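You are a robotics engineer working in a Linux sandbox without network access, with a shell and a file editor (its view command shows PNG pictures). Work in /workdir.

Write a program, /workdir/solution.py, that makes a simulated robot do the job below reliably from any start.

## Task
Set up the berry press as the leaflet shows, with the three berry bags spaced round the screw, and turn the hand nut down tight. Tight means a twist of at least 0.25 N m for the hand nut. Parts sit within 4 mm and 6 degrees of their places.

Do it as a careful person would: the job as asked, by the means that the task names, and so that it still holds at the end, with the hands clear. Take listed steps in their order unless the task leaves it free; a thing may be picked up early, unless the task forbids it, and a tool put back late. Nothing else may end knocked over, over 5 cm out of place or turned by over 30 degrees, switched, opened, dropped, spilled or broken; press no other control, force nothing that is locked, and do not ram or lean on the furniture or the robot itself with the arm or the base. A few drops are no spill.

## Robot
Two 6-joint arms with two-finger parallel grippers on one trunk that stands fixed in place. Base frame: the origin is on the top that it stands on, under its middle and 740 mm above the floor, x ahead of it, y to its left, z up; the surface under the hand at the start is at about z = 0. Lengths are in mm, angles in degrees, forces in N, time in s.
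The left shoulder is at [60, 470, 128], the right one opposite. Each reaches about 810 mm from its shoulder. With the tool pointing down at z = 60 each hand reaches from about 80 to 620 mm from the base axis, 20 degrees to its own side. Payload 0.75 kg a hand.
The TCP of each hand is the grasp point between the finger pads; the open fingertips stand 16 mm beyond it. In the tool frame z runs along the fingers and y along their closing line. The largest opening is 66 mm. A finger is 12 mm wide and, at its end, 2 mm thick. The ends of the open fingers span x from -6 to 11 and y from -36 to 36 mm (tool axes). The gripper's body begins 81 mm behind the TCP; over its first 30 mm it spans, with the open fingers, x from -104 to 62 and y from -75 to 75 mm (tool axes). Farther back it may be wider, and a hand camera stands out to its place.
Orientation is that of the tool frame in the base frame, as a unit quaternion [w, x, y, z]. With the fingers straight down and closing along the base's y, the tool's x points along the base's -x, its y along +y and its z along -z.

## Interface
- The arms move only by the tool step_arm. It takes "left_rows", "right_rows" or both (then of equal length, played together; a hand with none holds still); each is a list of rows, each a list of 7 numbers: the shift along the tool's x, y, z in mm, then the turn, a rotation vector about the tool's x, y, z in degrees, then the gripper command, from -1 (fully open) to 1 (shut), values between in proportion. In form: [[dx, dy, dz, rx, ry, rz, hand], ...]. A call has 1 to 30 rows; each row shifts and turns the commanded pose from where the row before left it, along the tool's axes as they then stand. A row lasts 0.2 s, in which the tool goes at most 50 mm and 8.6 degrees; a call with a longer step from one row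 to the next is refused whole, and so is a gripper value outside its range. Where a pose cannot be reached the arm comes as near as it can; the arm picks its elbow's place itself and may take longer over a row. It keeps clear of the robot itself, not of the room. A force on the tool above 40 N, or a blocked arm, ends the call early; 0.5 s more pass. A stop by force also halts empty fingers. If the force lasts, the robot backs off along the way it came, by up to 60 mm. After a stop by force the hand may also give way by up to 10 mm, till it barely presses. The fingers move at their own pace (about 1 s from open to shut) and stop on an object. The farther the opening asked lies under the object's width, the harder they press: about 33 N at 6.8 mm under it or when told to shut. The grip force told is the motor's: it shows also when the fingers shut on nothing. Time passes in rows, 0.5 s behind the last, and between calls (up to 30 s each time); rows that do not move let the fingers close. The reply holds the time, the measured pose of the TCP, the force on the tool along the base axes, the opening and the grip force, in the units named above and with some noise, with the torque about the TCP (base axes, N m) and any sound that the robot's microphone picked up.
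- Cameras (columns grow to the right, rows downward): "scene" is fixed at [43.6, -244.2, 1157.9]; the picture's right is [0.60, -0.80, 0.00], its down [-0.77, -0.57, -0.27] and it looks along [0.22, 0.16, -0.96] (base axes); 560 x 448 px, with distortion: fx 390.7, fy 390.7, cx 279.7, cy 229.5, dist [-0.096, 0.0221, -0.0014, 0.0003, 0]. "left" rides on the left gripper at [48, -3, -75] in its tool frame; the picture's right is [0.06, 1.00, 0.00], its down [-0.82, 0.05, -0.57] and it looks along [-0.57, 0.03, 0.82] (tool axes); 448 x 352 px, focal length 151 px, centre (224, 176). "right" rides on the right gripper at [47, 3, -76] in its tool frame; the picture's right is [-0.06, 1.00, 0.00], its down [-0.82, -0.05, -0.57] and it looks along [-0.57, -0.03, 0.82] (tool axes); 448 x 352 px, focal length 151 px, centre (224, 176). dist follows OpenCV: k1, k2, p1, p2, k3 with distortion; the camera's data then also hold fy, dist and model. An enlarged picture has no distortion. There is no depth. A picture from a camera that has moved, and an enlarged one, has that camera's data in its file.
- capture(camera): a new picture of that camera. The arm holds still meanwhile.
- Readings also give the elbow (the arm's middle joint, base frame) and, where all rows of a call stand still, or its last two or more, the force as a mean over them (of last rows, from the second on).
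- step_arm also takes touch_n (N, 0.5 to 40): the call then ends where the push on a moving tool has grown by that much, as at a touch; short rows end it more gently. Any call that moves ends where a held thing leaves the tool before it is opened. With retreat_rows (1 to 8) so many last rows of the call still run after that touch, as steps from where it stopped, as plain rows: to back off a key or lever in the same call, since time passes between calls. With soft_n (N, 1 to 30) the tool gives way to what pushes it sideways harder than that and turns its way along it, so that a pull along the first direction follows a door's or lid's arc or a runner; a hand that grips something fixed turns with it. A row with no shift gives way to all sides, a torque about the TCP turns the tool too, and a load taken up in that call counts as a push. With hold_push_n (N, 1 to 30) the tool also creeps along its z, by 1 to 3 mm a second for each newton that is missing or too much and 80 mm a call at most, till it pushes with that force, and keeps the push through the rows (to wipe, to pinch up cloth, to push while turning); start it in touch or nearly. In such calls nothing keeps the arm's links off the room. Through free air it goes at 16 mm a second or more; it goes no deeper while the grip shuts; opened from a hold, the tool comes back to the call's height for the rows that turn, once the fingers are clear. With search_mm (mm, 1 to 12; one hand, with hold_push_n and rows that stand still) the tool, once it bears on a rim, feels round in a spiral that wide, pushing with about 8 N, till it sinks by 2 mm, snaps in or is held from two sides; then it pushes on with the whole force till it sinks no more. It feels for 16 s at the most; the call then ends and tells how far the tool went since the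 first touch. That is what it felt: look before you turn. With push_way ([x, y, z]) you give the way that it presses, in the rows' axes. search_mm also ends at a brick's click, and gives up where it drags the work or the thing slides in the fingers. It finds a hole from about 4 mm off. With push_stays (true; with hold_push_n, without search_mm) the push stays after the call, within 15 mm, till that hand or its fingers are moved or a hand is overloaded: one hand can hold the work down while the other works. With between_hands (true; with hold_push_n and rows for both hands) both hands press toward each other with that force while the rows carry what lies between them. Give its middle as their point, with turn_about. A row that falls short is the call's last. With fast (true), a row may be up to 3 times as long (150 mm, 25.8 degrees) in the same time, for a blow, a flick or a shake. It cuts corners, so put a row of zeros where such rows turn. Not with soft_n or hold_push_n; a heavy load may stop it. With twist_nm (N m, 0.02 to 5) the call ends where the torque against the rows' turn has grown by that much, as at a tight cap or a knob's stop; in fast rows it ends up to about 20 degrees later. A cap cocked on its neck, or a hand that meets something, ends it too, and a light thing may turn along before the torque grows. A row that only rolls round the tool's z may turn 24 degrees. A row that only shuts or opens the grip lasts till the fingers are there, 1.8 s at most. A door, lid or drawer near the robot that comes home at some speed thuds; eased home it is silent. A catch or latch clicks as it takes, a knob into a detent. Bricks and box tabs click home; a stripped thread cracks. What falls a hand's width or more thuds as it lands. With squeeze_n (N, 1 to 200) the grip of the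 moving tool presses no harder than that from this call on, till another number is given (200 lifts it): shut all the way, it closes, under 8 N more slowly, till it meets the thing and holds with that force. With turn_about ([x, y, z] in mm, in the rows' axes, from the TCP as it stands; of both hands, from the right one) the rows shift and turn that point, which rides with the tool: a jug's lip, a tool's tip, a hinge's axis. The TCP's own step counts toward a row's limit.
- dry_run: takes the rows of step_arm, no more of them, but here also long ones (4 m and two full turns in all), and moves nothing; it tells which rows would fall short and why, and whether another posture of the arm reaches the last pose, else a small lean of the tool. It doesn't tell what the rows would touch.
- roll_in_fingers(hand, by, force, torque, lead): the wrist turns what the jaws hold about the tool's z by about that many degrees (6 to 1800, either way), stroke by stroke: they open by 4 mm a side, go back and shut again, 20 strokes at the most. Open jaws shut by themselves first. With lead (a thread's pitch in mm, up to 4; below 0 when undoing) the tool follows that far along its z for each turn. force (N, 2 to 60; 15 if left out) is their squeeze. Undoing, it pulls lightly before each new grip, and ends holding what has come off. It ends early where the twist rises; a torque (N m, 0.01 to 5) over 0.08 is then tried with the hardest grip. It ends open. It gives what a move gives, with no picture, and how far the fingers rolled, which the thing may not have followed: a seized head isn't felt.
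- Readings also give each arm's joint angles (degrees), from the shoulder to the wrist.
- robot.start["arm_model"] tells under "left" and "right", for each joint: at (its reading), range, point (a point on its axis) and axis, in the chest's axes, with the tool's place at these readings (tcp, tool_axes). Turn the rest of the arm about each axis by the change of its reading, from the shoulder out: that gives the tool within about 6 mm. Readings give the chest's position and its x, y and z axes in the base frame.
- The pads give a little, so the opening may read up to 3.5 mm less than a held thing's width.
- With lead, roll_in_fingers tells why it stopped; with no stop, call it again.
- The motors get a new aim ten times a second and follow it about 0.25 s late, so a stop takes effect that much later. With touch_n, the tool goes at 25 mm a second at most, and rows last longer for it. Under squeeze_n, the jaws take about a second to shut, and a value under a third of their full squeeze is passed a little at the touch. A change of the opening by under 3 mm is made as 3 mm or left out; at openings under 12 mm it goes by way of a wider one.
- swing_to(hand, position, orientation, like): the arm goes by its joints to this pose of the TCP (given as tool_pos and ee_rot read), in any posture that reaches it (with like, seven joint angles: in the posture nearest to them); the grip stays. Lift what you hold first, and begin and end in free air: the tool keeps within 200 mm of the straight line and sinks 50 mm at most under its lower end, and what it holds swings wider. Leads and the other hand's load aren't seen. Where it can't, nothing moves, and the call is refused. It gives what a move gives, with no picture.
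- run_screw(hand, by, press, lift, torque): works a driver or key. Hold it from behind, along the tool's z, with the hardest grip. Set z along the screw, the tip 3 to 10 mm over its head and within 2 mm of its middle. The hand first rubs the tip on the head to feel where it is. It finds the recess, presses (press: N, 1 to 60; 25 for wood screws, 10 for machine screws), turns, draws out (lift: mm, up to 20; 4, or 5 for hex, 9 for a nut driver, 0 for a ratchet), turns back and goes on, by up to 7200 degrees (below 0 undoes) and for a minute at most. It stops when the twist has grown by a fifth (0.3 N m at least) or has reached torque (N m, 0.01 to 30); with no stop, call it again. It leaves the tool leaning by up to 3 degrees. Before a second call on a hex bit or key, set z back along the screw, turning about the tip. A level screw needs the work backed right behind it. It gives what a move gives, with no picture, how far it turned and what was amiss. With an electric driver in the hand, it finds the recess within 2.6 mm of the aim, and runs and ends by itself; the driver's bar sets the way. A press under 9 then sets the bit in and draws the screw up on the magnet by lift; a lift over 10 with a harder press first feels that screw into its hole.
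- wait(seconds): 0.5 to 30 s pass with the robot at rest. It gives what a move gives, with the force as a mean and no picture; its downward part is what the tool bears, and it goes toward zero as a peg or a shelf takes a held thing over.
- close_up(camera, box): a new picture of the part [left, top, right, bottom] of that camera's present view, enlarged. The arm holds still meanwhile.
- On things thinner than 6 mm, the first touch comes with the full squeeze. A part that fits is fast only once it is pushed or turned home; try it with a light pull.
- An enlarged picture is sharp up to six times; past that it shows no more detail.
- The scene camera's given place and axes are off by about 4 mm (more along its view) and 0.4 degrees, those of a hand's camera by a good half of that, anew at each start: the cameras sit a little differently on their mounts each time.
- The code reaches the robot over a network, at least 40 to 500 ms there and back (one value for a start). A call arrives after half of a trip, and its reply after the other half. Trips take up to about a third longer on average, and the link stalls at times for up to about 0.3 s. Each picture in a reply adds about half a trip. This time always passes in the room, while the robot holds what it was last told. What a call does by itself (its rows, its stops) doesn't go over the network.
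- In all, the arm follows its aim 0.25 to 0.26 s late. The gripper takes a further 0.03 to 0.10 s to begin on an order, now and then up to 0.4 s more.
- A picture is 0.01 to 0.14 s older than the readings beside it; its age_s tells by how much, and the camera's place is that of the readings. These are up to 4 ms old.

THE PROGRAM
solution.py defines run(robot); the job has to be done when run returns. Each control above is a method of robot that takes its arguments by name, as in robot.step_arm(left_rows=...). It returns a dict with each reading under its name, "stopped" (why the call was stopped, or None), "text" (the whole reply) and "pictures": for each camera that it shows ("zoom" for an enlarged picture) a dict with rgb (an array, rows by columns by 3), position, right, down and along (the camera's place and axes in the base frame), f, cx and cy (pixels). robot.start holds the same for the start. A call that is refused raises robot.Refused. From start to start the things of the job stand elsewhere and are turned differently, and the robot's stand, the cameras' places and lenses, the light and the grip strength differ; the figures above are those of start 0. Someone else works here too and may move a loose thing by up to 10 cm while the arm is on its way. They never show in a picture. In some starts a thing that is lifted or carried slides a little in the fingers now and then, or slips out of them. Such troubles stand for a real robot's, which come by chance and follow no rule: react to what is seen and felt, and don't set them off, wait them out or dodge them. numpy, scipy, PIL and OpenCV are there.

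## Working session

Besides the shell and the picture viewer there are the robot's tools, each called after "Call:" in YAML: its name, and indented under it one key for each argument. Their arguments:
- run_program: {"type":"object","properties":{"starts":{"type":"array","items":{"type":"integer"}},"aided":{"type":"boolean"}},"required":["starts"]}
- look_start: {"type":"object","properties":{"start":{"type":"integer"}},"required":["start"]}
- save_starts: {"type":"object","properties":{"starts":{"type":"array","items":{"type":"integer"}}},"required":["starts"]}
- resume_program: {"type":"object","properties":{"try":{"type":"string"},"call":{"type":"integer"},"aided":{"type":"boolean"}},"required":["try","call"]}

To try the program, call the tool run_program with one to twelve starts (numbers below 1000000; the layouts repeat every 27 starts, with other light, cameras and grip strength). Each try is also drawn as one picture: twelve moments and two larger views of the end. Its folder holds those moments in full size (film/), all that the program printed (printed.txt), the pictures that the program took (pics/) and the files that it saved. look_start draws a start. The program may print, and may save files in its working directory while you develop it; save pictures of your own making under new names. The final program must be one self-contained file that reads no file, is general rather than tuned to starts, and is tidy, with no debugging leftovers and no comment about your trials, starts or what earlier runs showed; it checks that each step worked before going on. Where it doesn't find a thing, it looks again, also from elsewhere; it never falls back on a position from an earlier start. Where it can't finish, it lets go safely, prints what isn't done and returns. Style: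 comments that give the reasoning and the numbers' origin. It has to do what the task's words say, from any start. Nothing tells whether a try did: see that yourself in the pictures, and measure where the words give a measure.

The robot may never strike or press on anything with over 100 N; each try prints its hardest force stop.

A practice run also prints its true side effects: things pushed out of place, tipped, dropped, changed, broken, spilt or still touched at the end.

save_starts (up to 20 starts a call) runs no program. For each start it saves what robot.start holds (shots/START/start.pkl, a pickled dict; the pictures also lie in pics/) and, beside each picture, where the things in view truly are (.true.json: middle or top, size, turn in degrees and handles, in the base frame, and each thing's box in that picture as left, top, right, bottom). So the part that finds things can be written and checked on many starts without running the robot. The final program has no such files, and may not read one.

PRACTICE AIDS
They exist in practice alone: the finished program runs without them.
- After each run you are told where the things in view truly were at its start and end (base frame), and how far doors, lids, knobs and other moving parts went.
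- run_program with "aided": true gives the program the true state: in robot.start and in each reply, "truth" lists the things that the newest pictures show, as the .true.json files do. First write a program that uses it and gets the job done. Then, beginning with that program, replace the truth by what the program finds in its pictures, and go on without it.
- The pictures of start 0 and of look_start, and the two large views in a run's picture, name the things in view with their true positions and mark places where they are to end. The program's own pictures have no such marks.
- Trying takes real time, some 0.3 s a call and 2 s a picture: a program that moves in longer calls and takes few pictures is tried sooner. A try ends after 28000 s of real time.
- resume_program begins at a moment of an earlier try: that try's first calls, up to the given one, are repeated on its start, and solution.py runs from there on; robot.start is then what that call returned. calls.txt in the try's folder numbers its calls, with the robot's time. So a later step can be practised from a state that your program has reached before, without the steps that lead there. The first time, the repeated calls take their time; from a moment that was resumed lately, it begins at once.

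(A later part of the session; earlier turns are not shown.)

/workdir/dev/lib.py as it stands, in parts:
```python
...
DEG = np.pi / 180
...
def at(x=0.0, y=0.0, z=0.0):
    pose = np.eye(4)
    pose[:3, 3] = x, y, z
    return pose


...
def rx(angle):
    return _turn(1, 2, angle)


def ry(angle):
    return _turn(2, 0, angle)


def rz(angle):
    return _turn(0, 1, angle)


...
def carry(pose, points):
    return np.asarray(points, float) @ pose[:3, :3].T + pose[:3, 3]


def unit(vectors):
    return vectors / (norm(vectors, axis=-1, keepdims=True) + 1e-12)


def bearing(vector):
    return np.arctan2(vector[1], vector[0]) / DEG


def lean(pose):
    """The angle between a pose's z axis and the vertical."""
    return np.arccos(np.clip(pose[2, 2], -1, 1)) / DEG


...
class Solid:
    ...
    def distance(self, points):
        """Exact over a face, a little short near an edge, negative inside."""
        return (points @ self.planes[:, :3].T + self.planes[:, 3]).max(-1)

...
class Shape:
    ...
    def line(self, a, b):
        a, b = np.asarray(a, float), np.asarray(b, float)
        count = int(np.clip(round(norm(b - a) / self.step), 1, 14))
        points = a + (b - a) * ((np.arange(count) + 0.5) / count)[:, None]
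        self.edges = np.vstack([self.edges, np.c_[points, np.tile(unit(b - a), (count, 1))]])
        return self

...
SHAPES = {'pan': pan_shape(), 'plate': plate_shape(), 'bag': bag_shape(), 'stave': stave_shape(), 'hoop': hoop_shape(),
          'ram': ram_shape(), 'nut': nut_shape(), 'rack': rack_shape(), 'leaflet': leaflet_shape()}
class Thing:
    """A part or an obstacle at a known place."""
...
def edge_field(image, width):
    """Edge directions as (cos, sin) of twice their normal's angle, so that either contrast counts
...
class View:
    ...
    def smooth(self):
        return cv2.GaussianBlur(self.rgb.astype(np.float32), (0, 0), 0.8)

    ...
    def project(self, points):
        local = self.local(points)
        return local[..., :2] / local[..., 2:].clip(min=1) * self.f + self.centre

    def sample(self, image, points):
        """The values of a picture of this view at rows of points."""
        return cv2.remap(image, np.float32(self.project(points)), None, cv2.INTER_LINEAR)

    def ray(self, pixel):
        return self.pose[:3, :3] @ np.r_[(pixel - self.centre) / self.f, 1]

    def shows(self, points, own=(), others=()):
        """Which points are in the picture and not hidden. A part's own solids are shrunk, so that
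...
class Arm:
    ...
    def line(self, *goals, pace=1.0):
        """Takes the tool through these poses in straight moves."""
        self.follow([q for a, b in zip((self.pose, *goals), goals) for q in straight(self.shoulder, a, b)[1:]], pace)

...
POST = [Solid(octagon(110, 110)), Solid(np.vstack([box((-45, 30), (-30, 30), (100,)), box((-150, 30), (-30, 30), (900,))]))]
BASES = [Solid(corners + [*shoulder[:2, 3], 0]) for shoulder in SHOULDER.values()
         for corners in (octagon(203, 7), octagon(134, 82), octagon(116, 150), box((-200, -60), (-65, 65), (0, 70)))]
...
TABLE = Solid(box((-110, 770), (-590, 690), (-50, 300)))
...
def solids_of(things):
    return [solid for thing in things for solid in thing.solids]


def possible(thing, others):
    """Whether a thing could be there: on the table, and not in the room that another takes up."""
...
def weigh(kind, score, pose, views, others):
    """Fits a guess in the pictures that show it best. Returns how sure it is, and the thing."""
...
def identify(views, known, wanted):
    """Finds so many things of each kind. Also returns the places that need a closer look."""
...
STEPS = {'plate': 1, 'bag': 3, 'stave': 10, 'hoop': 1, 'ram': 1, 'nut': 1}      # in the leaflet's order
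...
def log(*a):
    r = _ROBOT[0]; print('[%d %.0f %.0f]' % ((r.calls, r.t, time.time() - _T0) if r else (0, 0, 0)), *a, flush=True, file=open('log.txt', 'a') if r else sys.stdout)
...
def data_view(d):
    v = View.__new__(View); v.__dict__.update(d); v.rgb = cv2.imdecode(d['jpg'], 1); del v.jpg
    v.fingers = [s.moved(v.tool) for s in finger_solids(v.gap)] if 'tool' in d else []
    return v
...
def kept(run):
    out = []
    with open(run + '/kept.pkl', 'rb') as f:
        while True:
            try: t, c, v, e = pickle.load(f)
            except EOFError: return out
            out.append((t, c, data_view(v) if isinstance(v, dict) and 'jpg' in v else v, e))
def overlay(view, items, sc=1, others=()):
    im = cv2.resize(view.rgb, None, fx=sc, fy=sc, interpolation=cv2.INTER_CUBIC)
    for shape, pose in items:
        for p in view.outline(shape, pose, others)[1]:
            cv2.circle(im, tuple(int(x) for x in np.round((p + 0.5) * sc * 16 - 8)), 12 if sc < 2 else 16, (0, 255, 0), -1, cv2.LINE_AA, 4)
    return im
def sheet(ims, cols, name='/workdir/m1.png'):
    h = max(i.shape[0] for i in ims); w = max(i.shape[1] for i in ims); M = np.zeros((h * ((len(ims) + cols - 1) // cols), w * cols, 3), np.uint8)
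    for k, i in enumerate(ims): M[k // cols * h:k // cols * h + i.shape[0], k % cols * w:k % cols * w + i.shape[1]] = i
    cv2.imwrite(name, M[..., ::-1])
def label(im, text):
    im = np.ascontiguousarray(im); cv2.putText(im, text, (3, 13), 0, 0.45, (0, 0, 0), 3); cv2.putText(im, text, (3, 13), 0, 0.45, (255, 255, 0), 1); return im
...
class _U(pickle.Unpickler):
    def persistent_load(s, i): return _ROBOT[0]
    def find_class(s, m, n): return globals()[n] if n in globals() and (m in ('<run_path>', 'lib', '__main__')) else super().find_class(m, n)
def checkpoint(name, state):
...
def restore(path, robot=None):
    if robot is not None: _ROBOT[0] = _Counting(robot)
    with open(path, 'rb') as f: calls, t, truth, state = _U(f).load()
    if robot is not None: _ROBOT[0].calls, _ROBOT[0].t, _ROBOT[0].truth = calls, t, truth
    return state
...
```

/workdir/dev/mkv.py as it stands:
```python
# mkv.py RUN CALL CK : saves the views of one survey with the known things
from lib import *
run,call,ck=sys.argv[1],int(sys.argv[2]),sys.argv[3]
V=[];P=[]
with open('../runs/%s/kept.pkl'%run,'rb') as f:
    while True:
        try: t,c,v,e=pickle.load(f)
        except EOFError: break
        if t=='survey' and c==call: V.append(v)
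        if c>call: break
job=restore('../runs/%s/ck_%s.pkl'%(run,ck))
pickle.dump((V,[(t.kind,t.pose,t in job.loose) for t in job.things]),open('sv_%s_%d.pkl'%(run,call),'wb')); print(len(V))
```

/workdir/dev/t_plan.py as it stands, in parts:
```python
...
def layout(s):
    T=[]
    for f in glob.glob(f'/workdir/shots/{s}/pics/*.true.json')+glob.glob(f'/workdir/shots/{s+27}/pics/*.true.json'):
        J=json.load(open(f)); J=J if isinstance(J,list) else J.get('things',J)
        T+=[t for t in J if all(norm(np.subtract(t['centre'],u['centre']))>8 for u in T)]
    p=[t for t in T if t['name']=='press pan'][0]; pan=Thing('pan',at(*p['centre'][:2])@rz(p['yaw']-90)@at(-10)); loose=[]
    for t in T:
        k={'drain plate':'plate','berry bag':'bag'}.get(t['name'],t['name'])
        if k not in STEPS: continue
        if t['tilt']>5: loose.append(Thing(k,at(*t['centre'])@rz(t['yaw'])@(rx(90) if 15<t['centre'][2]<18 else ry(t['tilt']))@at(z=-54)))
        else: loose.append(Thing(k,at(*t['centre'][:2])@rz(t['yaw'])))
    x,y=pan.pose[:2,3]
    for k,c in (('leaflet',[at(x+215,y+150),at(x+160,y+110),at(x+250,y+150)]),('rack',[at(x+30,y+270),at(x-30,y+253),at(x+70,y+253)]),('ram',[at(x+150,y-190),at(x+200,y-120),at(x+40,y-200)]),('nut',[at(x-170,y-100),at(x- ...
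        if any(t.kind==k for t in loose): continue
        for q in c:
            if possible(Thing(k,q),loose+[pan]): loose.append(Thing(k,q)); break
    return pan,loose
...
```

View /workdir/m1.png

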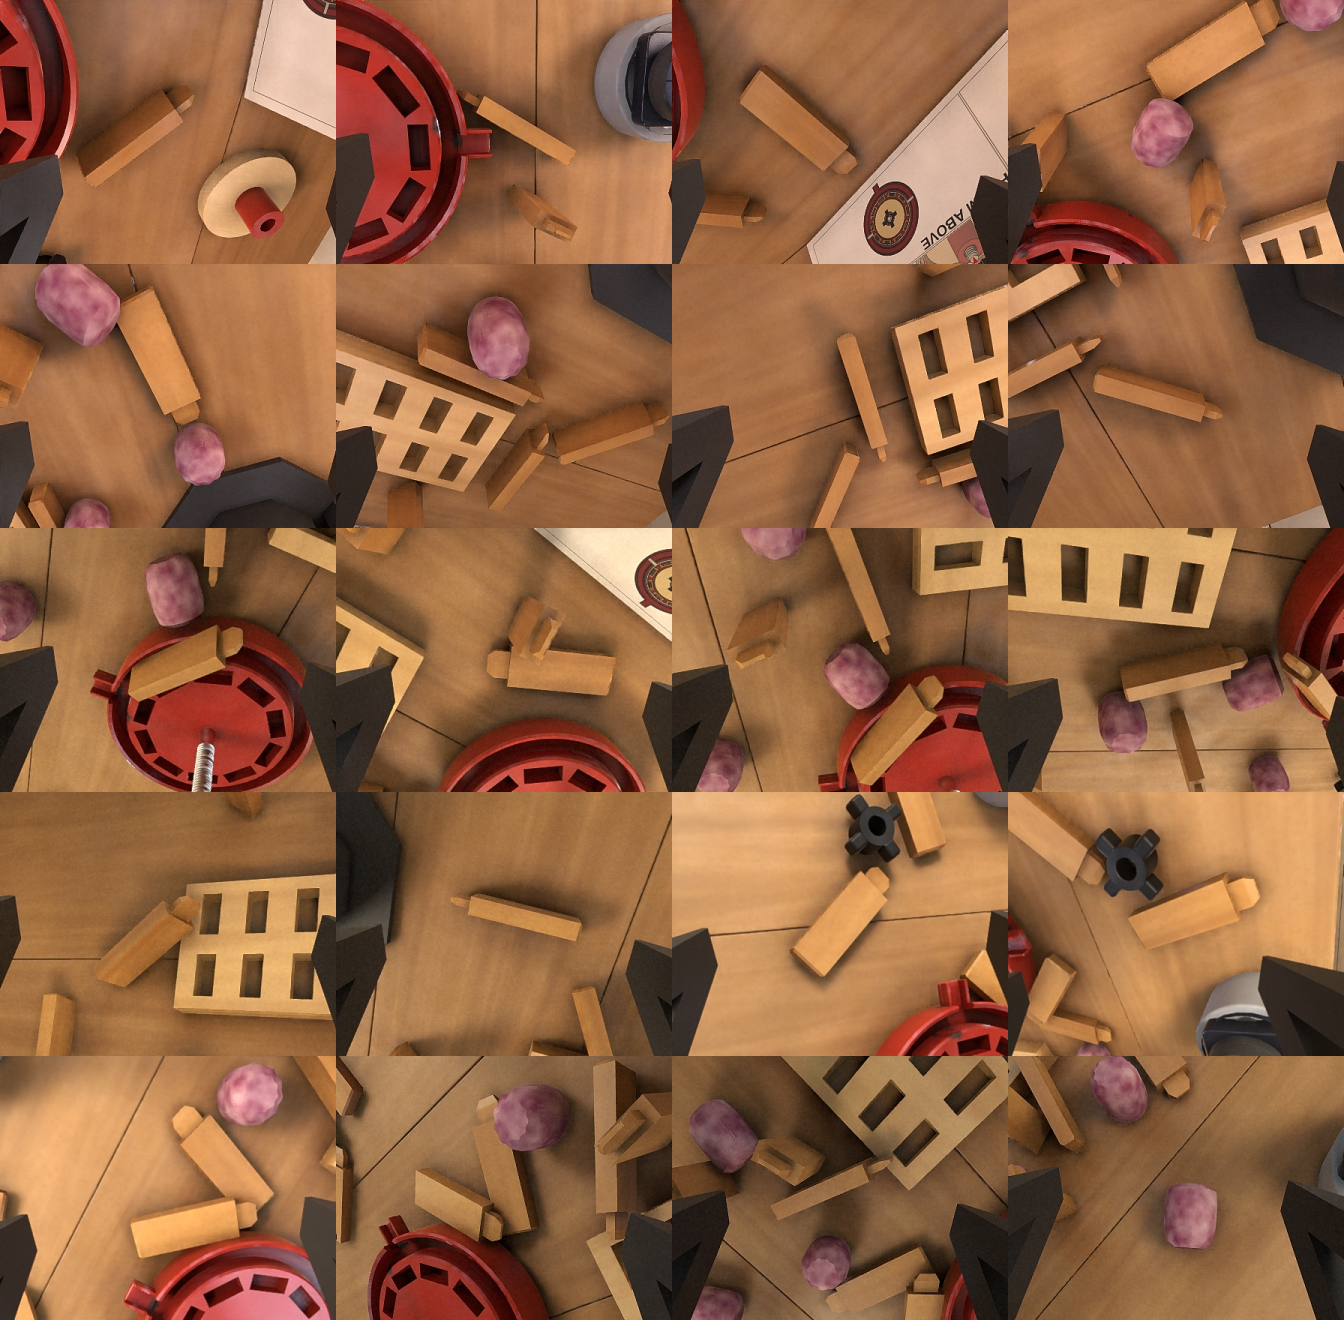

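```bash
cd /workdir/dev; cat > t_drop.py <<'EOF'
from lib import *
def load(s):
    V,C,T=pickle.load(open('drop%d.pkl'%s,'rb'))
    job=restore('../runs/049_start%d/ck_dropped.pkl'%s)
    return [data_view(v) for v in V],[(data_view(v),p) for v,p in C],T,Thing('pan',job.pan.pose)
def report(found,T):
    for t in T:
        k={'berry bag':'bag','stave':'stave'}.get(t['name'])
        if not k: continue
        F=[f for f in found if f.kind==k]; f=min(F,key=lambda f:norm(f.middle-t['centre']))
        d=norm(f.middle-t['centre'])
        if t['tilt']>4 or d>12: print('   ',k,t['centre'],t['tilt'],'->',('d %.0f lean %.0f'%(d,lean(f.pose))) if d<14 else 'MISSED')
    for f in found:
        if f.kind in('bag','stave') and min(norm(f.middle-t['centre']) for t in T)>14: print('    FALSE',f.kind,f.middle,lean(f.pose))
if __name__=='__main__':
  for s in map(int,sys.argv[1:]):
    V,C,T,pan=load(s)
    for views in (V,V+[v for v,p in C]):
        t=time.time(); wanted=dict(STEPS,rack=1,leaflet=1)
        found,doubts=identify(views,[pan],wanted)
        print(s,len(views),len(found),'of',sum(wanted.values()),'%.0fs'%(time.time()-t),np.round(doubts).tolist()); report(found,T)
    pickle.dump([(f.kind,f.pose) for f in found],open('found%d.pkl'%s,'wb'))
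EOF
(python3 t_drop.py 15 17 > /tmp/o1 2>&1 &) ; python3 t_drop.py 16 2>&1 | grep -v "  found"; sleep 45; cat /tmp/o1 | grep -v "  found"
```

```text
16 72 17 of 19 44s [[262.0, 113.0, 21.0], [272.0, 178.0, 17.0], [268.0, 486.0, 17.0], [466.0, 78.0, 8.0], [265.0, 197.0, 18.0], [147.0, -122.0, 15.0], [76.0, 667.0, 55.0], [278.0, 658.0, 17.0], [170.0, 58.0, 18.0], [260.0, 664.0, 55.0], [476.0, 61.0, 5.0], [242.0, 525.0, 25.0], [170.0, 70.0, 17.0], [191.0, 627.0, 18.0], [145.0, -172.0, 13.0], [169.0, 85.0, 7.0], [319.0, 464.0, 23.0], [172.0, 89.0, 22.0], [319.0, 497.0, 26.0], [311.0, 447.0, 26.0], [169.0, -93.0, 9.0], [169.0, -79.0, 8.0], [172.0, 77.0, 23.0], [187.0, 119.0, 7.0], [167.0, -139.0, 4.0], [286.0, 487.0, 16.0], [170.0, -99.0, 15.0], [326.0, 668.0, 55.0], [288.0, 495.0, 17.0], [168.0, -133.0, 16.0], [560.0, 363.0, 55.0], [116.0, -159.0, 2.0], [168.0, -149.0, 4.0], [170.0, -91.0, 24.0]]
    bag [263.0, 111.0, 21.0] 95 -> d 2 lean 95
    stave [272.0, 178.0, 17.0] 90 -> d 0 lean 90
    stave [289.0, 73.0, 58.0] 83 -> MISSED
    stave [370.0, 395.0, 32.0] 73 -> MISSED
    stave [270.0, 484.0, 17.0] 90 -> d 3 lean 90
    stave [468.0, 75.0, 7.0] 90 -> d 4 lean 90
16 90 17 of 19 48s [[262.0, 113.0, 21.0], [268.0, 486.0, 16.0], [272.0, 178.0, 17.0], [467.0, 78.0, 7.0], [535.0, 311.0, 26.0], [140.0, -605.0, 25.0], [147.0, -122.0, 15.0], [76.0, 667.0, 55.0], [285.0, 486.0, 17.0], [258.0, 657.0, 55.0], [278.0, 658.0, 16.0], [168.0, -75.0, 19.0], [264.0, 197.0, 15.0], [167.0, -139.0, 4.0], [169.0, -78.0, 8.0], [326.0, 668.0, 55.0], [168.0, -157.0, 15.0], [135.0, -169.0, 2.0], [170.0, -87.0, 18.0], [475.0, 61.0, 13.0], [116.0, -159.0, 2.0], [168.0, -149.0, 4.0], [170.0, -100.0, 18.0], [144.0, -168.0, 15.0], [168.0, -145.0, 16.0]]
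    bag [263.0, 111.0, 21.0] 95 -> d 2 lean 95
    stave [272.0, 178.0, 17.0] 90 -> d 0 lean 90
    stave [289.0, 73.0, 58.0] 83 -> MISSED
    stave [370.0, 395.0, 32.0] 73 -> MISSED
    stave [270.0, 484.0, 17.0] 90 -> d 3 lean 90
    stave [468.0, 75.0, 7.0] 90 -> d 3 lean 90
15 72 19 of 19 38s [[598.0, 248.0, 130.0], [324.0, 460.0, 17.0], [97.0, 252.0, 9.0], [248.0, 520.0, 16.0], [127.0, 34.0, 17.0], [241.0, 382.0, 16.0], [443.0, 131.0, 8.0], [428.0, 3.0, 16.0]]
    bag [142.0, 187.0, 25.0] 113 -> d 3 lean 0
    stave [328.0, 458.0, 17.0] 90 -> d 4 lean 90
    stave [252.0, 518.0, 17.0] 90 -> d 4 lean 90
    stave [443.0, 128.0, 7.0] 90 -> d 3 lean 90
    stave [243.0, 380.0, 17.0] 90 -> d 3 lean 90
    stave [427.0, 1.0, 17.0] 90 -> d 2 lean 90
    stave [98.0, 251.0, 7.0] 90 -> d 2 lean 92
    stave [126.0, 35.0, 17.0] 90 -> d 1 lean 91
15 96 19 of 19 44s [[597.0, 248.0, 130.0], [142.0, 187.0, 22.0], [97.0, 252.0, 7.0], [429.0, 3.0, 16.0], [248.0, 519.0, 16.0], [127.0, 35.0, 16.0], [324.0, 459.0, 16.0], [240.0, 382.0, 16.0], [443.0, 130.0, 6.0]]
    bag [142.0, 187.0, 25.0] 113 -> d 3 lean 95
    stave [328.0, 458.0, 17.0] 90 -> d 4 lean 90
    stave [252.0, 518.0, 17.0] 90 -> d 4 lean 90
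    stave [443.0, 128.0, 7.0] 90 -> d 3 lean 90
    stave [243.0, 380.0, 17.0] 90 -> d 3 lean 90
    stave [427.0, 1.0, 17.0] 90 -> d 3 lean 90
    stave [98.0, 251.0, 7.0] 90 -> d 2 lean 90
    stave [126.0, 35.0, 17.0] 90 -> d 1 lean 90
```

```bash
cd /workdir/dev; cat /tmp/o1 | grep -v "  found" | tail -18 | cut -c1-150; python3 mkv.py 048_start6 582 05; python3 mkv.py 048_start6 1594 13; cat > t_lsd.py <<'EOF'
from t_drop import *
V,C,T,pan=load(16)
place=np.array([330,230,30.])
det=cv2.createLineSegmentDetector()
ims=[]
for p in ([289,73,58],[370,395,32]):
  p=np.array(p,float)
  vs=[v for v in V if v.shows(p[None])[0]]; print(len(vs))
  for v in vs[:6]:
    g=np.log(v.smooth().sum(2)+30); g=np.uint8(np.clip(128+350*(g-cv2.blur(g,(31,31))),0,255))
    S=det.detect(g)[0].reshape(-1,4); L=norm(S[:,:2]-S[:,2:],axis=1); im=v.rgb.copy()
    for s in S[L>28]: cv2.line(im,tuple(s[:2].astype(int)),tuple(s[2:].astype(int)),(0,255,0),1)
    ims.append(label(im,str((L>28).sum())))
sheet(ims,3)
EOF
python3 t_lsd.py
```

```text
    stave [98.0, 251.0, 7.0] 90 -> d 2 lean 90
    stave [126.0, 35.0, 17.0] 90 -> d 1 lean 90
17 72 19 of 19 35s [[236.0, 211.0, 21.0], [95.0, 121.0, 21.0], [237.0, -32.0, 17.0], [39.0, -113.0, 7.0], [229.0, 24.0, 7.0], [144.0, -191.0, 7.0], [1
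    bag [98.0, 120.0, 21.0] 95 -> d 3 lean 94
    bag [239.0, 210.0, 21.0] 87 -> d 3 lean 87
    stave [234.0, 24.0, 7.0] 90 -> d 5 lean 90
    stave [148.0, -192.0, 7.0] 90 -> d 4 lean 90
    stave [275.0, 118.0, 26.0] 79 -> MISSED
    stave [240.0, -32.0, 15.0] 82 -> d 3 lean 82
    stave [43.0, -113.0, 7.0] 90 -> d 4 lean 90
17 93 18 of 19 42s [[236.0, 211.0, 21.0], [95.0, 121.0, 21.0], [39.0, -113.0, 7.0], [238.0, -32.0, 16.0], [144.0, -191.0, 7.0], [229.0, 24.0, 6.0], [2
    bag [98.0, 120.0, 21.0] 95 -> d 3 lean 96
    bag [239.0, 210.0, 21.0] 87 -> d 3 lean 88
    stave [234.0, 24.0, 7.0] 90 -> d 5 lean 90
    stave [148.0, -192.0, 7.0] 90 -> d 4 lean 90
    stave [275.0, 118.0, 26.0] 79 -> MISSED
    stave [240.0, -32.0, 15.0] 82 -> d 3 lean 82
    stave [43.0, -113.0, 7.0] 90 -> d 4 lean 90
183
166
11
16
```

View /workdir/m1.png

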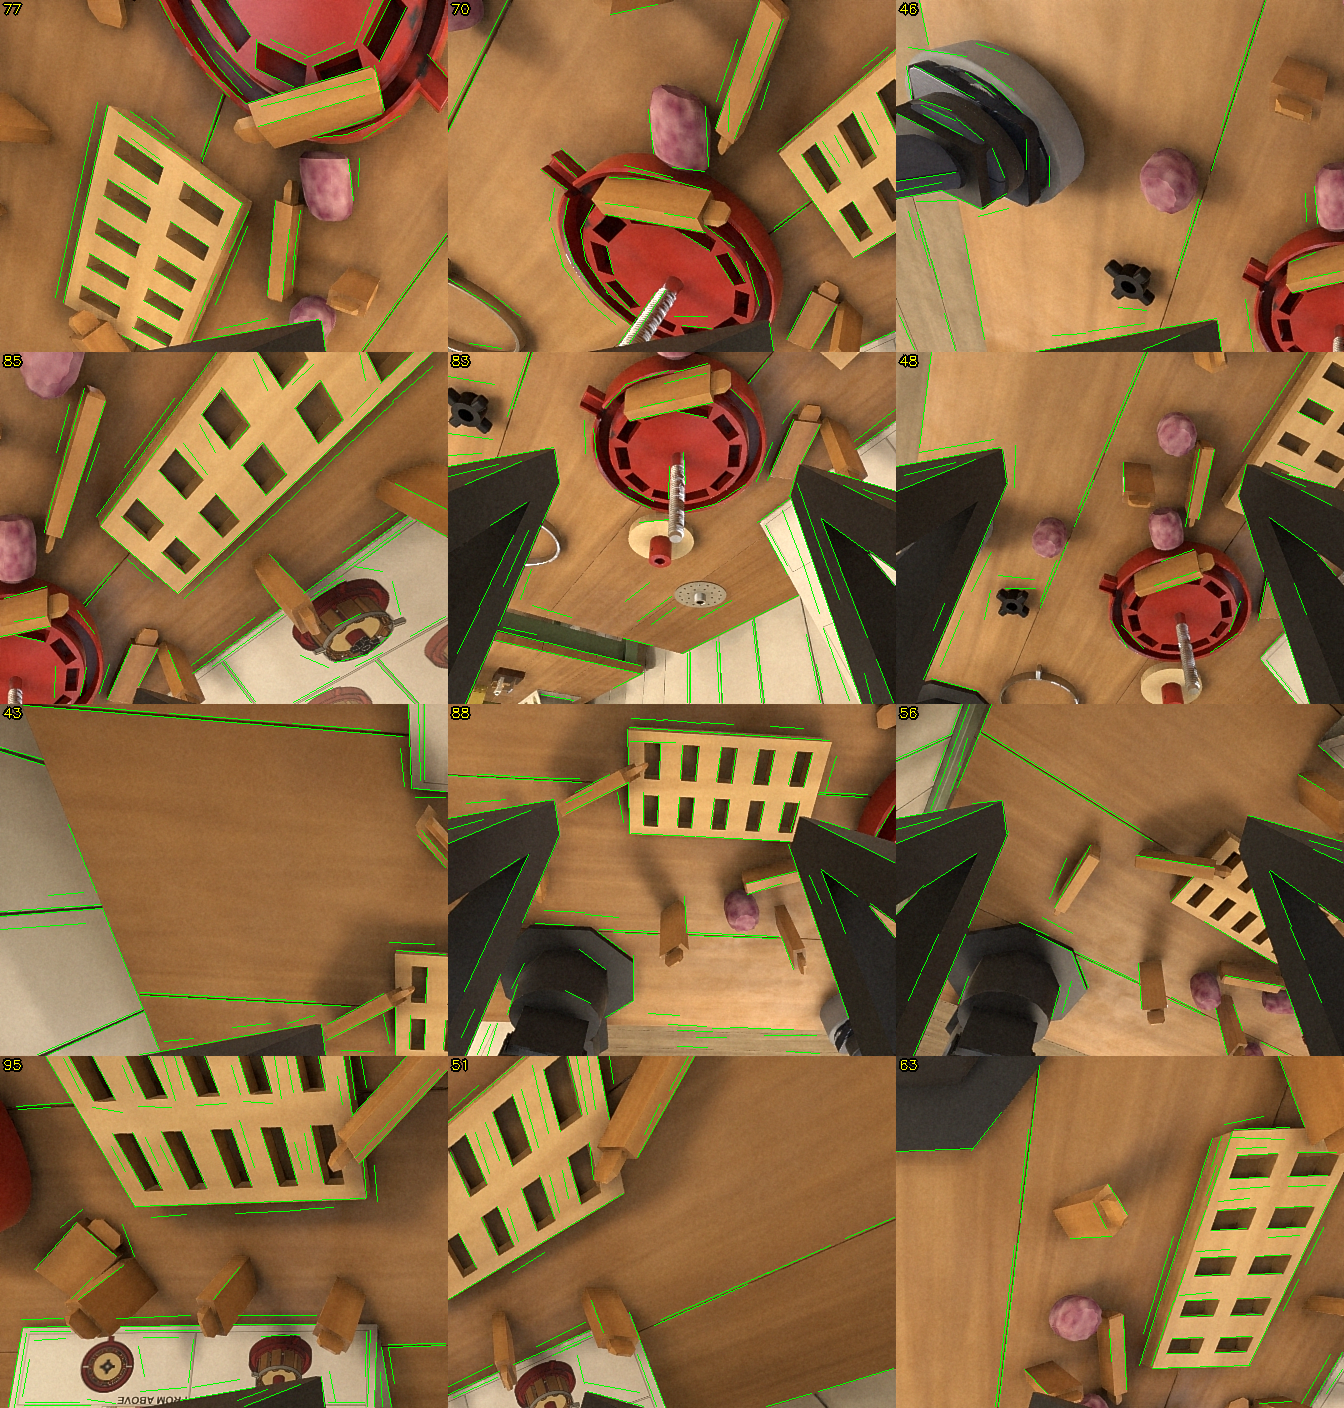

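```bash
cd /workdir/dev; cat > t_askew.py <<'EOF'
from t_drop import *
def support(views, fields, points, directions):
    """How well the pictures show edges along these rows of points, summed over the pictures."""
    total, count = np.zeros(len(points)), np.zeros(len(points))
    for view, field in zip(views, fields):
        pixels = view.project(points[:, 0])
        seen = (pixels > 0).all(1) & (pixels < view.size).all(1)
        if seen.any():
            along = view.project(points[seen] + directions[seen]) - view.project(points[seen])
            u, v = np.moveaxis(unit(along), 2, 0)
            total[seen] += (view.sample(field, points[seen]) * np.dstack([v * v - u * u, -2 * u * v])).sum(2).mean(1)
            count += seen
    return total / (count + 3)

def segments(view):
    found = cv2.createLineSegmentDetector(quant=0.8).detect(np.uint8(view.smooth().mean(2)))[0]
    ends = np.zeros((0, 2, 2)) if found is None else found.reshape(-1, 2, 2)
    ends = ends[norm(ends[:, 0] - ends[:, 1], axis=1) > 28]
    rays = unit(np.dstack([(ends - view.centre) / view.f, np.ones((len(ends), 2))]) @ view.pose[:3, :3].T)
    return rays[rays[..., 2].max(1) < -0.5]

def free_edges(views, fields, solids):
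    sights, lines = [(view.pose[:3, 3], segments(view)) for view in views], [np.zeros((0, 2, 3))]
    for (eye, rays), (other, marks) in itertools.combinations(sights, 2):
        planes = unit(np.cross(marks[:, 0], marks[:, 1]))
        ends = eye + rays[:, None] * (planes @ (other - eye) / (rays @ planes.T + 1e-9)).transpose(0, 2, 1)[..., None]
        length, back = norm(ends[:, :, 0] - ends[:, :, 1], axis=2), unit(ends.mean(2) - other)
        good = (length > 45) & (length < 100) & (ends[..., 2].min(2) > 4) & (ends[..., 2].max(2) < 150)
        good &= ((back - marks[:, 0]) * (back - marks[:, 1])).sum(2) < 0
        lines.append(ends[good])
    lines = np.vstack(lines); n0=len(lines)
    lines = lines[TABLE.distance(lines.mean(1)) < 0]
    points = lines[:, :1] + (lines[:, 1:] - lines[:, :1]) * np.linspace(0.05, 0.95, 10)[:, None]
    points = points[np.any([solid.distance(points) < 2.5 for solid in solids], 0).mean(1) < 0.35]
    along = unit(points[:, -1:] - points[:, :1])
    scores, chosen = support(views, fields, points, along), []
    for k in np.argsort(-scores):
        if all(norm(np.cross(points[k, [0, -1]] - middle, way), axis=1).max() > 5 or norm(points[k].mean(0)-middle)>60 for middle, way, _ in chosen):
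            chosen.append((points[k].mean(0), along[k, 0], scores[k]))
            if len(chosen) == 25: break
    print(n0,len(points))
    return chosen

def askew(views, others):
    fields = [edge_field(view.smooth(), 1.3) for view in views]
    edges = SHAPES['stave'].edges[::3]
    variants = np.array([rz(roll) @ flip @ at(7, side, shift - 46) for roll in range(0, 360, 10) for flip in (np.eye(4), rx(180))
                         for side in (-16.5, 16.5) for shift in range(-20, 21, 4)])
    peaks=[]
    for middle, way, sc in free_edges(views, fields, solids_of(others) + POST + BASES):
        poses = at(*middle) @ rz(bearing(way)) @ ry(np.arccos(way[2]) / DEG) @ variants
        turned = poses[:, :3, :3].transpose(0, 2, 1)
        points = edges[:, :3] @ turned + poses[:, None, :3, 3]
        near = [k for k, view in enumerate(views) if view.shows(middle[None])[0]]
        scores = support([views[k] for k in near], [fields[k] for k in near], points, edges[:, 3:] @ turned) * (points[..., 2].min(1) > -3)
        peaks += list(itertools.islice(((scores[k], poses[k], sc) for k in np.argsort(-scores)[:40] if possible(Thing('stave', poses[k]), others)), 1))
    return sorted(peaks, key=lambda peak: -peak[0])

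def cases():
    for s in (16,17,15):
        V,C,T,pan=load(s); F=[Thing(k,p) for k,p in pickle.load(open('found%d.pkl'%s,'rb'))]
        F=[f for f in F if f.kind!='stave' or lean(f.pose)<5 or s==16]
        yield s,V,[pan]+F,[t for t in T if t['name']=='stave' and t['tilt']>4]
    for c in (582,1594):
        V,TH=pickle.load(open('sv_048_start6_%d.pkl'%c,'rb'))
        yield c,[data_view(v) for v in V[:72]],[Thing(k,p) for k,p,l in TH if not (k=='stave' and norm(p[:2,3]-[279,38])<10 and c==582)],[dict(centre=[322,63,64])]
if __name__=='__main__':
  for s,V,O,T in cases():
    t=time.time(); P=askew(V,O); print(s,'%.1fs'%(time.time()-t))
    for sc,pose,ls in P[:12]:
        su,th=weigh('stave',sc,pose,V,O)
        if th: print('   line %.2f pose %.3f sure %.2f'%(ls,sc,su),th.middle.round(),'lean %.0f'%lean(th.pose),'d %.0f'%min(norm(th.middle-t['centre']) for t in T))
EOF
python3 t_askew.py
```

```text
5155 3666
16 5.8s
   line 0.35 pose 0.167 sure 0.92 [370. 396.  33.] lean 73 d 1
   line 0.25 pose 0.153 sure 0.92 [370. 396.  33.] lean 73 d 1
   line 0.24 pose 0.094 sure 0.63 [286.  78.  61.] lean 84 d 6
   line 0.25 pose 0.089 sure 0.47 [275. 180.  16.] lean 88 d 4
   line 0.22 pose 0.089 sure 0.55 [775. 460.  31.] lean 101 d 411
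   line 0.22 pose 0.080 sure 0.41 [294.  65.  87.] lean 84 d 30
   line 0.23 pose 0.078 sure 0.45 [361. 490.  31.] lean 112 d 92
   line 0.25 pose 0.067 sure 0.44 [362. 188.  30.] lean 91 d 91
   line 0.20 pose 0.066 sure 0.51 [358. 186.  41.] lean 84 d 90
   line 0.24 pose 0.065 sure 0.38 [ 353. -523.   16.] lean 89 d 601
   line 0.21 pose 0.064 sure 0.38 [136. 140.   4.] lean 89 d 142
   line 0.24 pose 0.063 sure 0.54 [148. -16.  23.] lean 90 d 170
6288 4837
17 5.4s
   line 0.25 pose 0.178 sure 0.80 [ 145. -191.    8.] lean 90 d 4
   line 0.27 pose 0.158 sure 0.79 [ 144. -191.    7.] lean 90 d 4
   line 0.29 pose 0.144 sure 0.67 [  56. -109.    7.] lean 90 d 14
   line 0.31 pose 0.121 sure 0.85 [237. -32.  17.] lean 82 d 3
   line 0.24 pose 0.120 sure 0.68 [  56. -109.    7.] lean 90 d 14
   line 0.27 pose 0.120 sure 0.87 [273. 118.  27.] lean 79 d 3
   line 0.23 pose 0.112 sure 0.87 [273. 118.  27.] lean 79 d 3
   line 0.25 pose 0.107 sure 0.83 [229.  24.   7.] lean 90 d 5
   line 0.23 pose 0.105 sure 0.83 [229.  24.   7.] lean 90 d 5
   line 0.26 pose 0.086 sure 0.56 [564.  82.  65.] lean 30 d 294
   line 0.25 pose 0.082 sure 0.51 [376. 254.  34.] lean 90 d 170
   line 0.24 pose 0.081 sure 0.31 [ 778. -526.   27.] lean 93 d 713
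5579 4241
15 5.6s
   line 0.30 pose 0.153 sure 0.90 [324. 460.  16.] lean 90 d 4
   line 0.36 pose 0.152 sure 0.85 [428.   3.  16.] lean 90 d 2
   line 0.25 pose 0.150 sure 0.90 [ 97. 252.   9.] lean 92 d 2
   line 0.29 pose 0.147 sure 0.92 [ 97. 252.   9.] lean 92 d 2
   line 0.27 pose 0.140 sure 0.86 [240. 382.  16.] lean 90 d 3
   line 0.34 pose 0.137 sure 0.91 [324. 459.  17.] lean 90 d 4
   line 0.27 pose 0.130 sure 0.87 [127.  34.  17.] lean 91 d 1
   line 0.25 pose 0.118 sure 0.85 [443. 131.   8.] lean 90 d 3
   line 0.31 pose 0.107 sure 0.60 [323. 459.  45.] lean 99 d 29
   line 0.26 pose 0.099 sure 0.55 [ 97. 255.  21.] lean 86 d 15
   line 0.37 pose 0.097 sure 0.50 [342. 438.  22.] lean 89 d 25
   line 0.29 pose 0.081 sure 0.49 [524. 226.  66.] lean 27 d 140
4888 3795
582 4.8s
   line 0.24 pose 0.097 sure 0.47 [374. 353.  37.] lean 90 d 296
   line 0.18 pose 0.084 sure 0.45 [353. 182.  38.] lean 91 d 126
   line 0.19 pose 0.072 sure 0.47 [ 352. -563.   49.] lean 162 d 626
   line 0.24 pose 0.072 sure 0.25 [ 348. -541.   34.] lean 128 d 605
   line 0.17 pose 0.068 sure 0.54 [166. -73.  25.] lean 90 d 210
   line 0.27 pose 0.065 sure 0.44 [360. 431.  23.] lean 93 d 372
   line 0.23 pose 0.065 sure 0.34 [ 349. -411.   17.] lean 89 d 477
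   line 0.26 pose 0.065 sure 0.49 [348. 529.  19.] lean 91 d 469
   line 0.23 pose 0.064 sure 0.49 [ 163. -127.    9.] lean 88 d 253
   line 0.18 pose 0.062 sure 0.76 [484. 232.  57.] lean 0 d 234
   line 0.18 pose 0.058 sure 0.49 [355. 183.  27.] lean 93 d 129
   line 0.20 pose 0.057 sure 0.46 [328. 400.  52.] lean 120 d 337
4124 3001
1594 4.1s
   line 0.25 pose 0.083 sure 0.84 [315.  63.  65.] lean 94 d 7
   line 0.18 pose 0.073 sure 0.17 [ 343. -573.   57.] lean 160 d 637
   line 0.20 pose 0.073 sure 0.35 [561. 231.  70.] lean 30 d 292
   line 0.23 pose 0.068 sure 0.44 [353. 601.  49.] lean 142 d 539
   line 0.20 pose 0.067 sure 0.48 [-13. 215. 138.] lean 94 d 375
   line 0.25 pose 0.066 sure 0.40 [ 348. -414.   16.] lean 90 d 480
   line 0.26 pose 0.064 sure 0.32 [ 142. -162.   19.] lean 87 d 292
   line 0.18 pose 0.062 sure 0.44 [-12. 198. 111.] lean 91 d 363
   line 0.19 pose 0.061 sure 0.41 [ 553. -180.   94.] lean 152 d 336
   line 0.21 pose 0.060 sure 0.39 [ 166. -169.   15.] lean 91 d 284
   line 0.18 pose 0.060 sure 0.35 [ 546. -147.   61.] lean 30 d 307
   line 0.19 pose 0.060 sure 0.41 [349. 437.  38.] lean 129 d 376
```

```bash
cd /workdir/dev; cat > /tmp/t.py <<'EOF'
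import sys; sys.path.insert(0,'/workdir/dev')
from t_askew import *
for s,V,O,T in cases():
    if s!=582: continue
    p=np.array([318,63,64.]); vs=[v for v in V if v.shows(p[None])[0]]; print(len(vs)); ims=[]
    for v in vs[:12]:
        im=overlay(v,[(o.shape,o.pose) for o in O if o.kind in('stave',)]).copy()
        for r in segments(v):
            a,b=v.project(v.pose[:3,3]+r*100); cv2.line(im,tuple(a.astype(int)),tuple(b.astype(int)),(0,255,255),1)
        u=np.clip(v.project(p).astype(int),[110,90],v.size-[110,90]); ims.append(cv2.resize(im[u[1]-90:u[1]+90,u[0]-110:u[0]+110],None,fx=1.5,fy=1.5))
    sheet(ims,4)
EOF
python3 /tmp/t.py
```

```text
8
```

View /workdir/m1.png

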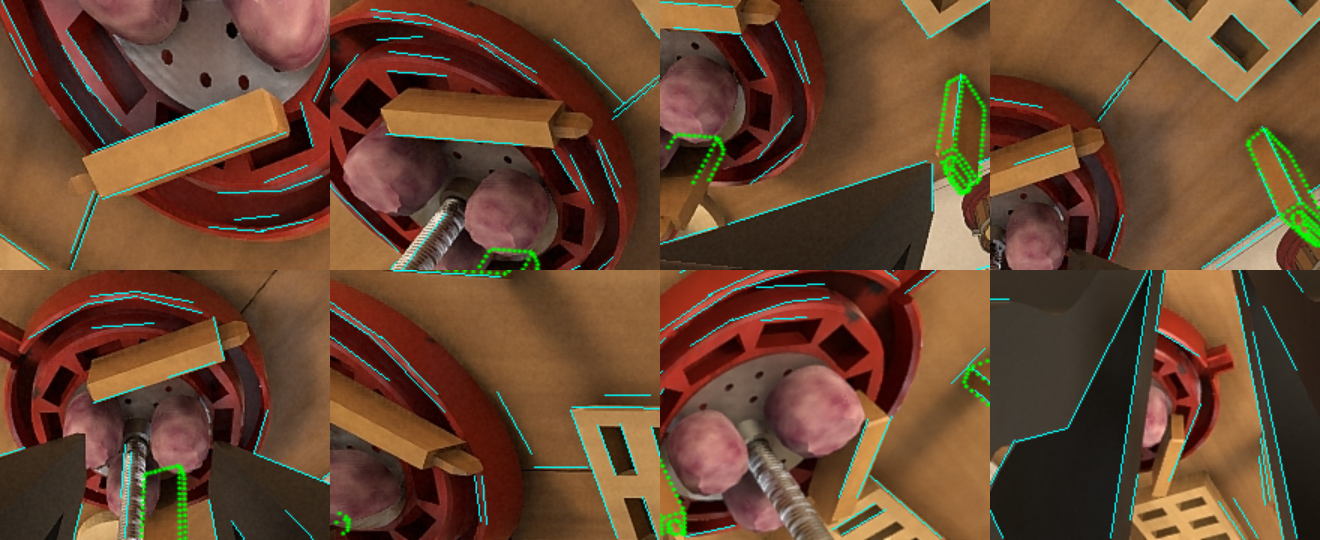

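```bash
cd /workdir/dev; cat > /tmp/t.py <<'EOF'
import sys; sys.path.insert(0,'/workdir/dev')
from t_askew import *
E=[]
for s in (15,16,17):
    V,C,T,pan=load(s); F=[Thing(k,p) for k,p in pickle.load(open('found%d.pkl'%s,'rb'))]
    for v in V:
        L=[]
        for f in F:
            if f.kind=='stave' and lean(f.pose)>5 and v.shows(f.middle[None])[0]:
                for x,y in itertools.product((-7,7),(-16.5,16.5)):
                    P=carry(f.pose,np.c_[np.full(9,x),np.full(9,y),np.linspace(3,89,9)])
                    if P[:,2].min()>4 and v.shows(P,f.solids,solids_of(o for o in F+[pan] if o is not f)).all(): L.append(v.project(P[[0,-1]]))
        if L: E.append((v,L))
print(sum(len(L) for v,L in E))
def lsd(g,**k):
    r=cv2.createLineSegmentDetector(**k).detect(np.uint8(g.clip(0,255)))[0]; return np.zeros((0,2,2)) if r is None else r.reshape(-1,2,2)
def hough(v,lo,hi):
    e=cv2.Canny(np.uint8(v.smooth()),lo,hi,L2gradient=True); r=cv2.HoughLinesP(e,1,DEG/2,20,minLineLength=28,maxLineGap=3); return np.zeros((0,2,2)) if r is None else r.reshape(-1,2,2).astype(float)
M={'q.8':lambda v:lsd(v.smooth().mean(2),quant=.8),'q2':lambda v:lsd(v.smooth().mean(2)),'q1.3':lambda v:lsd(v.smooth().mean(2),quant=1.3),
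 'raw q2':lambda v:lsd(v.rgb.mean(2)),'raw q1':lambda v:lsd(v.rgb.mean(2),quant=1),'none q1':lambda v:lsd(v.rgb.mean(2),quant=1,refine=0),'none sm q1':lambda v:lsd(v.smooth().mean(2),quant=1,refine=0),
 'dens.4 q1':lambda v:lsd(v.rgb.mean(2),quant=1,density_th=.4),'red q1':lambda v:lsd(v.rgb[...,0],quant=1),'red q2':lambda v:lsd(v.rgb[...,0]),'green q1':lambda v:lsd(v.rgb[...,1],quant=1),
 'h8 20':lambda v:hough(v,8,20),'h12 25':lambda v:hough(v,12,25),'h16 30':lambda v:hough(v,16,30)}
for n,m in M.items():
    hit=[];cnt=0
    for v,L in E:
        S=m(v); S=S[norm(S[:,0]-S[:,1],axis=1)>28]; cnt+=len(S)
        for a,b in L:
            u=unit(b-a); nn=u[::-1]*[1,-1]; d=abs((S-a)@nn).max(1); t=np.sort((S-a)@u/norm(b-a),1)
            hit.append(((d<2.5)&(t[:,1].clip(0,1)-t[:,0].clip(0,1)>0.5)&(t[:,1]-t[:,0]<1.15)).any())
    print(n,'%.2f'%np.mean(hit),cnt//len(E))
EOF
python3 /tmp/t.py
```

```text
191
q.8 0.75 56
q2 0.88 51
q1.3 0.87 55
raw q2 0.89 52
raw q1 0.79 52
none q1 0.87 70
none sm q1 0.88 70
dens.4 q1 0.87 71
red q1 0.69 55
red q2 0.86 54
green q1 0.75 52
h8 20 0.41 54
h12 25 0.61 43
h16 30 0.62 43
```

```bash
cd /workdir/dev; python3 - <<'EOF'
s=open('t_askew.py').read()
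i=s.index('def support'); j=s.index('def cases')
s=s[:i]+'''def segments(view):
    """The long straight edges in a picture that looks down, as pairs of sight lines."""
    found = cv2.createLineSegmentDetector().detect(np.uint8(view.rgb.mean(2)))[0]
    ends = [] if found is None else [pair for pair in found.reshape(-1, 2, 2) if norm(pair[0] - pair[1]) > 28]
    rays = unit(np.reshape([view.ray(pixel) for pair in ends for pixel in pair], (-1, 2, 3)))
    return rays[rays[..., 2].max(1) < -0.5]


def support(sights, points, directions):
    """How well the pictures show edges that run through these rows of points."""
    total, count = np.zeros(len(points)), np.zeros(len(points))
    for view, field, solids in sights:
        seen = view.shows(points.mean(1), others=solids)
        if seen.any():
            u, v = np.moveaxis(unit(view.project(points[seen] + directions[seen]) - view.project(points[seen])), 2, 0)
            total[seen] += (view.sample(field, points[seen]) * np.dstack([v * v - u * u, -2 * u * v])).sum(2).mean(1)
            count += seen
    return total / (count + 3)


def free_edges(sights, solids, count):
    """Straight edges above the table that are about as long as a stave's and lie on no known solid, as their
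    middles and directions. Each pair of pictures proposes some; those that most others show, too, are kept."""
    lines = [np.zeros((0, 2, 3))]
    for (eye, rays), (other, marks) in itertools.combinations([(view.pose[:3, 3], segments(view)) for view, _, _ in sights], 2):
        planes = unit(np.cross(marks[:, 0], marks[:, 1]))
        ends = eye + rays[:, None] * (planes @ (other - eye) / (rays @ planes.T + 1e-9)).transpose(0, 2, 1)[..., None]
        length, back = norm(ends[:, :, 0] - ends[:, :, 1], axis=2), unit(ends.mean(2) - other)
        between = ((back - marks[:, 0]) * (back - marks[:, 1])).sum(2) < 0
        lines.append(ends[between & (length > 45) & (length < 100) & (ends[..., 2].min(2) > 4) & (ends[..., 2].max(2) < 150)])
    lines = np.vstack(lines)
    points = lines[:, :1] + (lines[:, 1:] - lines[:, :1]) * np.linspace(0.05, 0.95, 10)[:, None]
    points = points[(np.any([solid.distance(points) < 3 for solid in solids], 0).mean(1) < 0.35) & (TABLE.distance(points[:, 5]) < 0)]
    along, chosen = unit(points[:, -1:] - points[:, :1]), []
    for k in np.argsort(-support(sights, points, along)):
        if len(chosen) < count and all(norm(np.cross(points[k] - middle, way), axis=1).max() > 6 for middle, way in chosen):
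            chosen.append((points[k].mean(0), along[k, 0]))
    return chosen


def askew(views, others):
    """The likeliest poses of staves that lie anyhow, as on the rack or in the press, with their scores."""
    solids, edges, peaks = solids_of(others) + POST + BASES, SHAPES['stave'].edges[::3], []
    sights = [(view, edge_field(view.smooth(), 1.3), solids) for view in views]
    rolls = np.array([rz(roll) @ at(7, side, shift - 46) for roll in range(0, 360, 10) for side in (-16.5, 16.5) for shift in range(-20, 21, 4)])
    for middle, way in free_edges(sights, solids, 30):
        near = [(view, field, ()) for view, field, _ in sights if view.shows(middle[None], others=solids)[0]]
        for flip in (0, 180):
            poses = at(*middle) @ rz(bearing(way)) @ ry(np.arccos(way[2]) / DEG + flip) @ rolls
            turned = poses[:, :3, :3].transpose(0, 2, 1)
            points = edges[:, :3] @ turned + poses[:, None, :3, 3]
            scores = support(near, points, edges[:, 3:] @ turned) * (points[..., 2].min(1) > -3)
            peaks += itertools.islice(((scores[k], poses[k]) for k in np.argsort(-scores)[:20] if possible(Thing('stave', poses[k]), others)), 1)
    return sorted(peaks, key=lambda peak: -peak[0])

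'''+s[j:].replace('for sc,pose,ls in P[:12]','for sc,pose in P[:14]').replace("line %.2f pose %.3f sure %.2f'%(ls,sc,su)","%.3f sure %.2f'%(sc,su)").replace("if th: print","if th and (su>0.55 or min(norm(th.middle-t['centre']) for t in T)<25): print")
open('t_askew.py','w').write(s)
EOF
python3 t_askew.py
```

```text
16 6.5s
   0.180 sure 0.92 [370. 396.  33.] lean 73 d 1
   0.159 sure 0.92 [370. 396.  33.] lean 73 d 1
   0.148 sure 0.78 [267. 485.  19.] lean 91 d 4
   0.147 sure 0.75 [360. 411.  27.] lean 108 d 19
   0.124 sure 0.75 [360. 411.  27.] lean 108 d 19
   0.110 sure 0.56 [285.  79.  63.] lean 84 d 8
   0.108 sure 0.54 [286. 486.  17.] lean 90 d 16
   0.101 sure 0.70 [271. 178.  20.] lean 89 d 3
   0.094 sure 0.27 [276. 179.  16.] lean 90 d 4
   0.085 sure 0.64 [771. 465.  34.] lean 90 d 407
   0.084 sure 0.55 [271.  63.  64.] lean 97 d 21
   0.076 sure 0.54 [266. 195.  17.] lean 91 d 18
17 6.8s
   0.182 sure 0.80 [ 144. -191.    8.] lean 90 d 4
   0.172 sure 0.77 [ 144. -191.    9.] lean 91 d 4
   0.163 sure 0.80 [ 144. -191.    7.] lean 90 d 4
   0.159 sure 0.73 [ 144. -191.   13.] lean 96 d 7
   0.155 sure 0.67 [  56. -109.    7.] lean 90 d 14
   0.149 sure 0.83 [  39. -113.    7.] lean 90 d 4
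   0.138 sure 0.60 [ 144. -191.   14.] lean 84 d 8
   0.135 sure 0.83 [  39. -113.    7.] lean 90 d 4
   0.134 sure 0.87 [273. 118.  27.] lean 79 d 3
   0.134 sure 0.60 [ 144. -192.   17.] lean 83 d 11
   0.131 sure 0.68 [  56. -109.    7.] lean 90 d 14
   0.130 sure 0.85 [237. -32.  17.] lean 82 d 3
   0.127 sure 0.68 [ 157. -205.    7.] lean 92 d 16
   0.125 sure 0.85 [237. -32.  17.] lean 82 d 3
15 6.6s
   0.164 sure 0.85 [428.   3.  16.] lean 90 d 2
   0.161 sure 0.90 [ 97. 252.   9.] lean 92 d 2
   0.155 sure 0.86 [241. 382.  16.] lean 90 d 3
   0.153 sure 0.90 [324. 460.  16.] lean 90 d 4
   0.144 sure 0.86 [240. 382.  16.] lean 90 d 3
   0.143 sure 0.90 [ 97. 252.   9.] lean 92 d 2
   0.137 sure 0.90 [324. 459.  17.] lean 90 d 4
   0.134 sure 0.63 [240. 362.  17.] lean 90 d 18
   0.133 sure 0.62 [240. 362.  17.] lean 90 d 18
   0.133 sure 0.86 [428.   3.  16.] lean 90 d 3
   0.131 sure 0.63 [414.  -9.  16.] lean 91 d 17
   0.124 sure 0.85 [443. 131.   7.] lean 90 d 3
   0.123 sure 0.63 [415.  -9.  16.] lean 90 d 15
   0.121 sure 0.84 [126.  35.  17.] lean 91 d 1
582 5.6s
   0.093 sure 0.71 [312.  74.  67.] lean 94 d 15
   0.091 sure 0.85 [312.  74.  64.] lean 94 d 15
   0.081 sure 0.61 [301.  58.  64.] lean 87 d 22
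1594 4.9s
   0.080 sure 0.85 [315.  63.  65.] lean 94 d 7
   0.065 sure 0.57 [319.  68.  65.] lean 93 d 5
```

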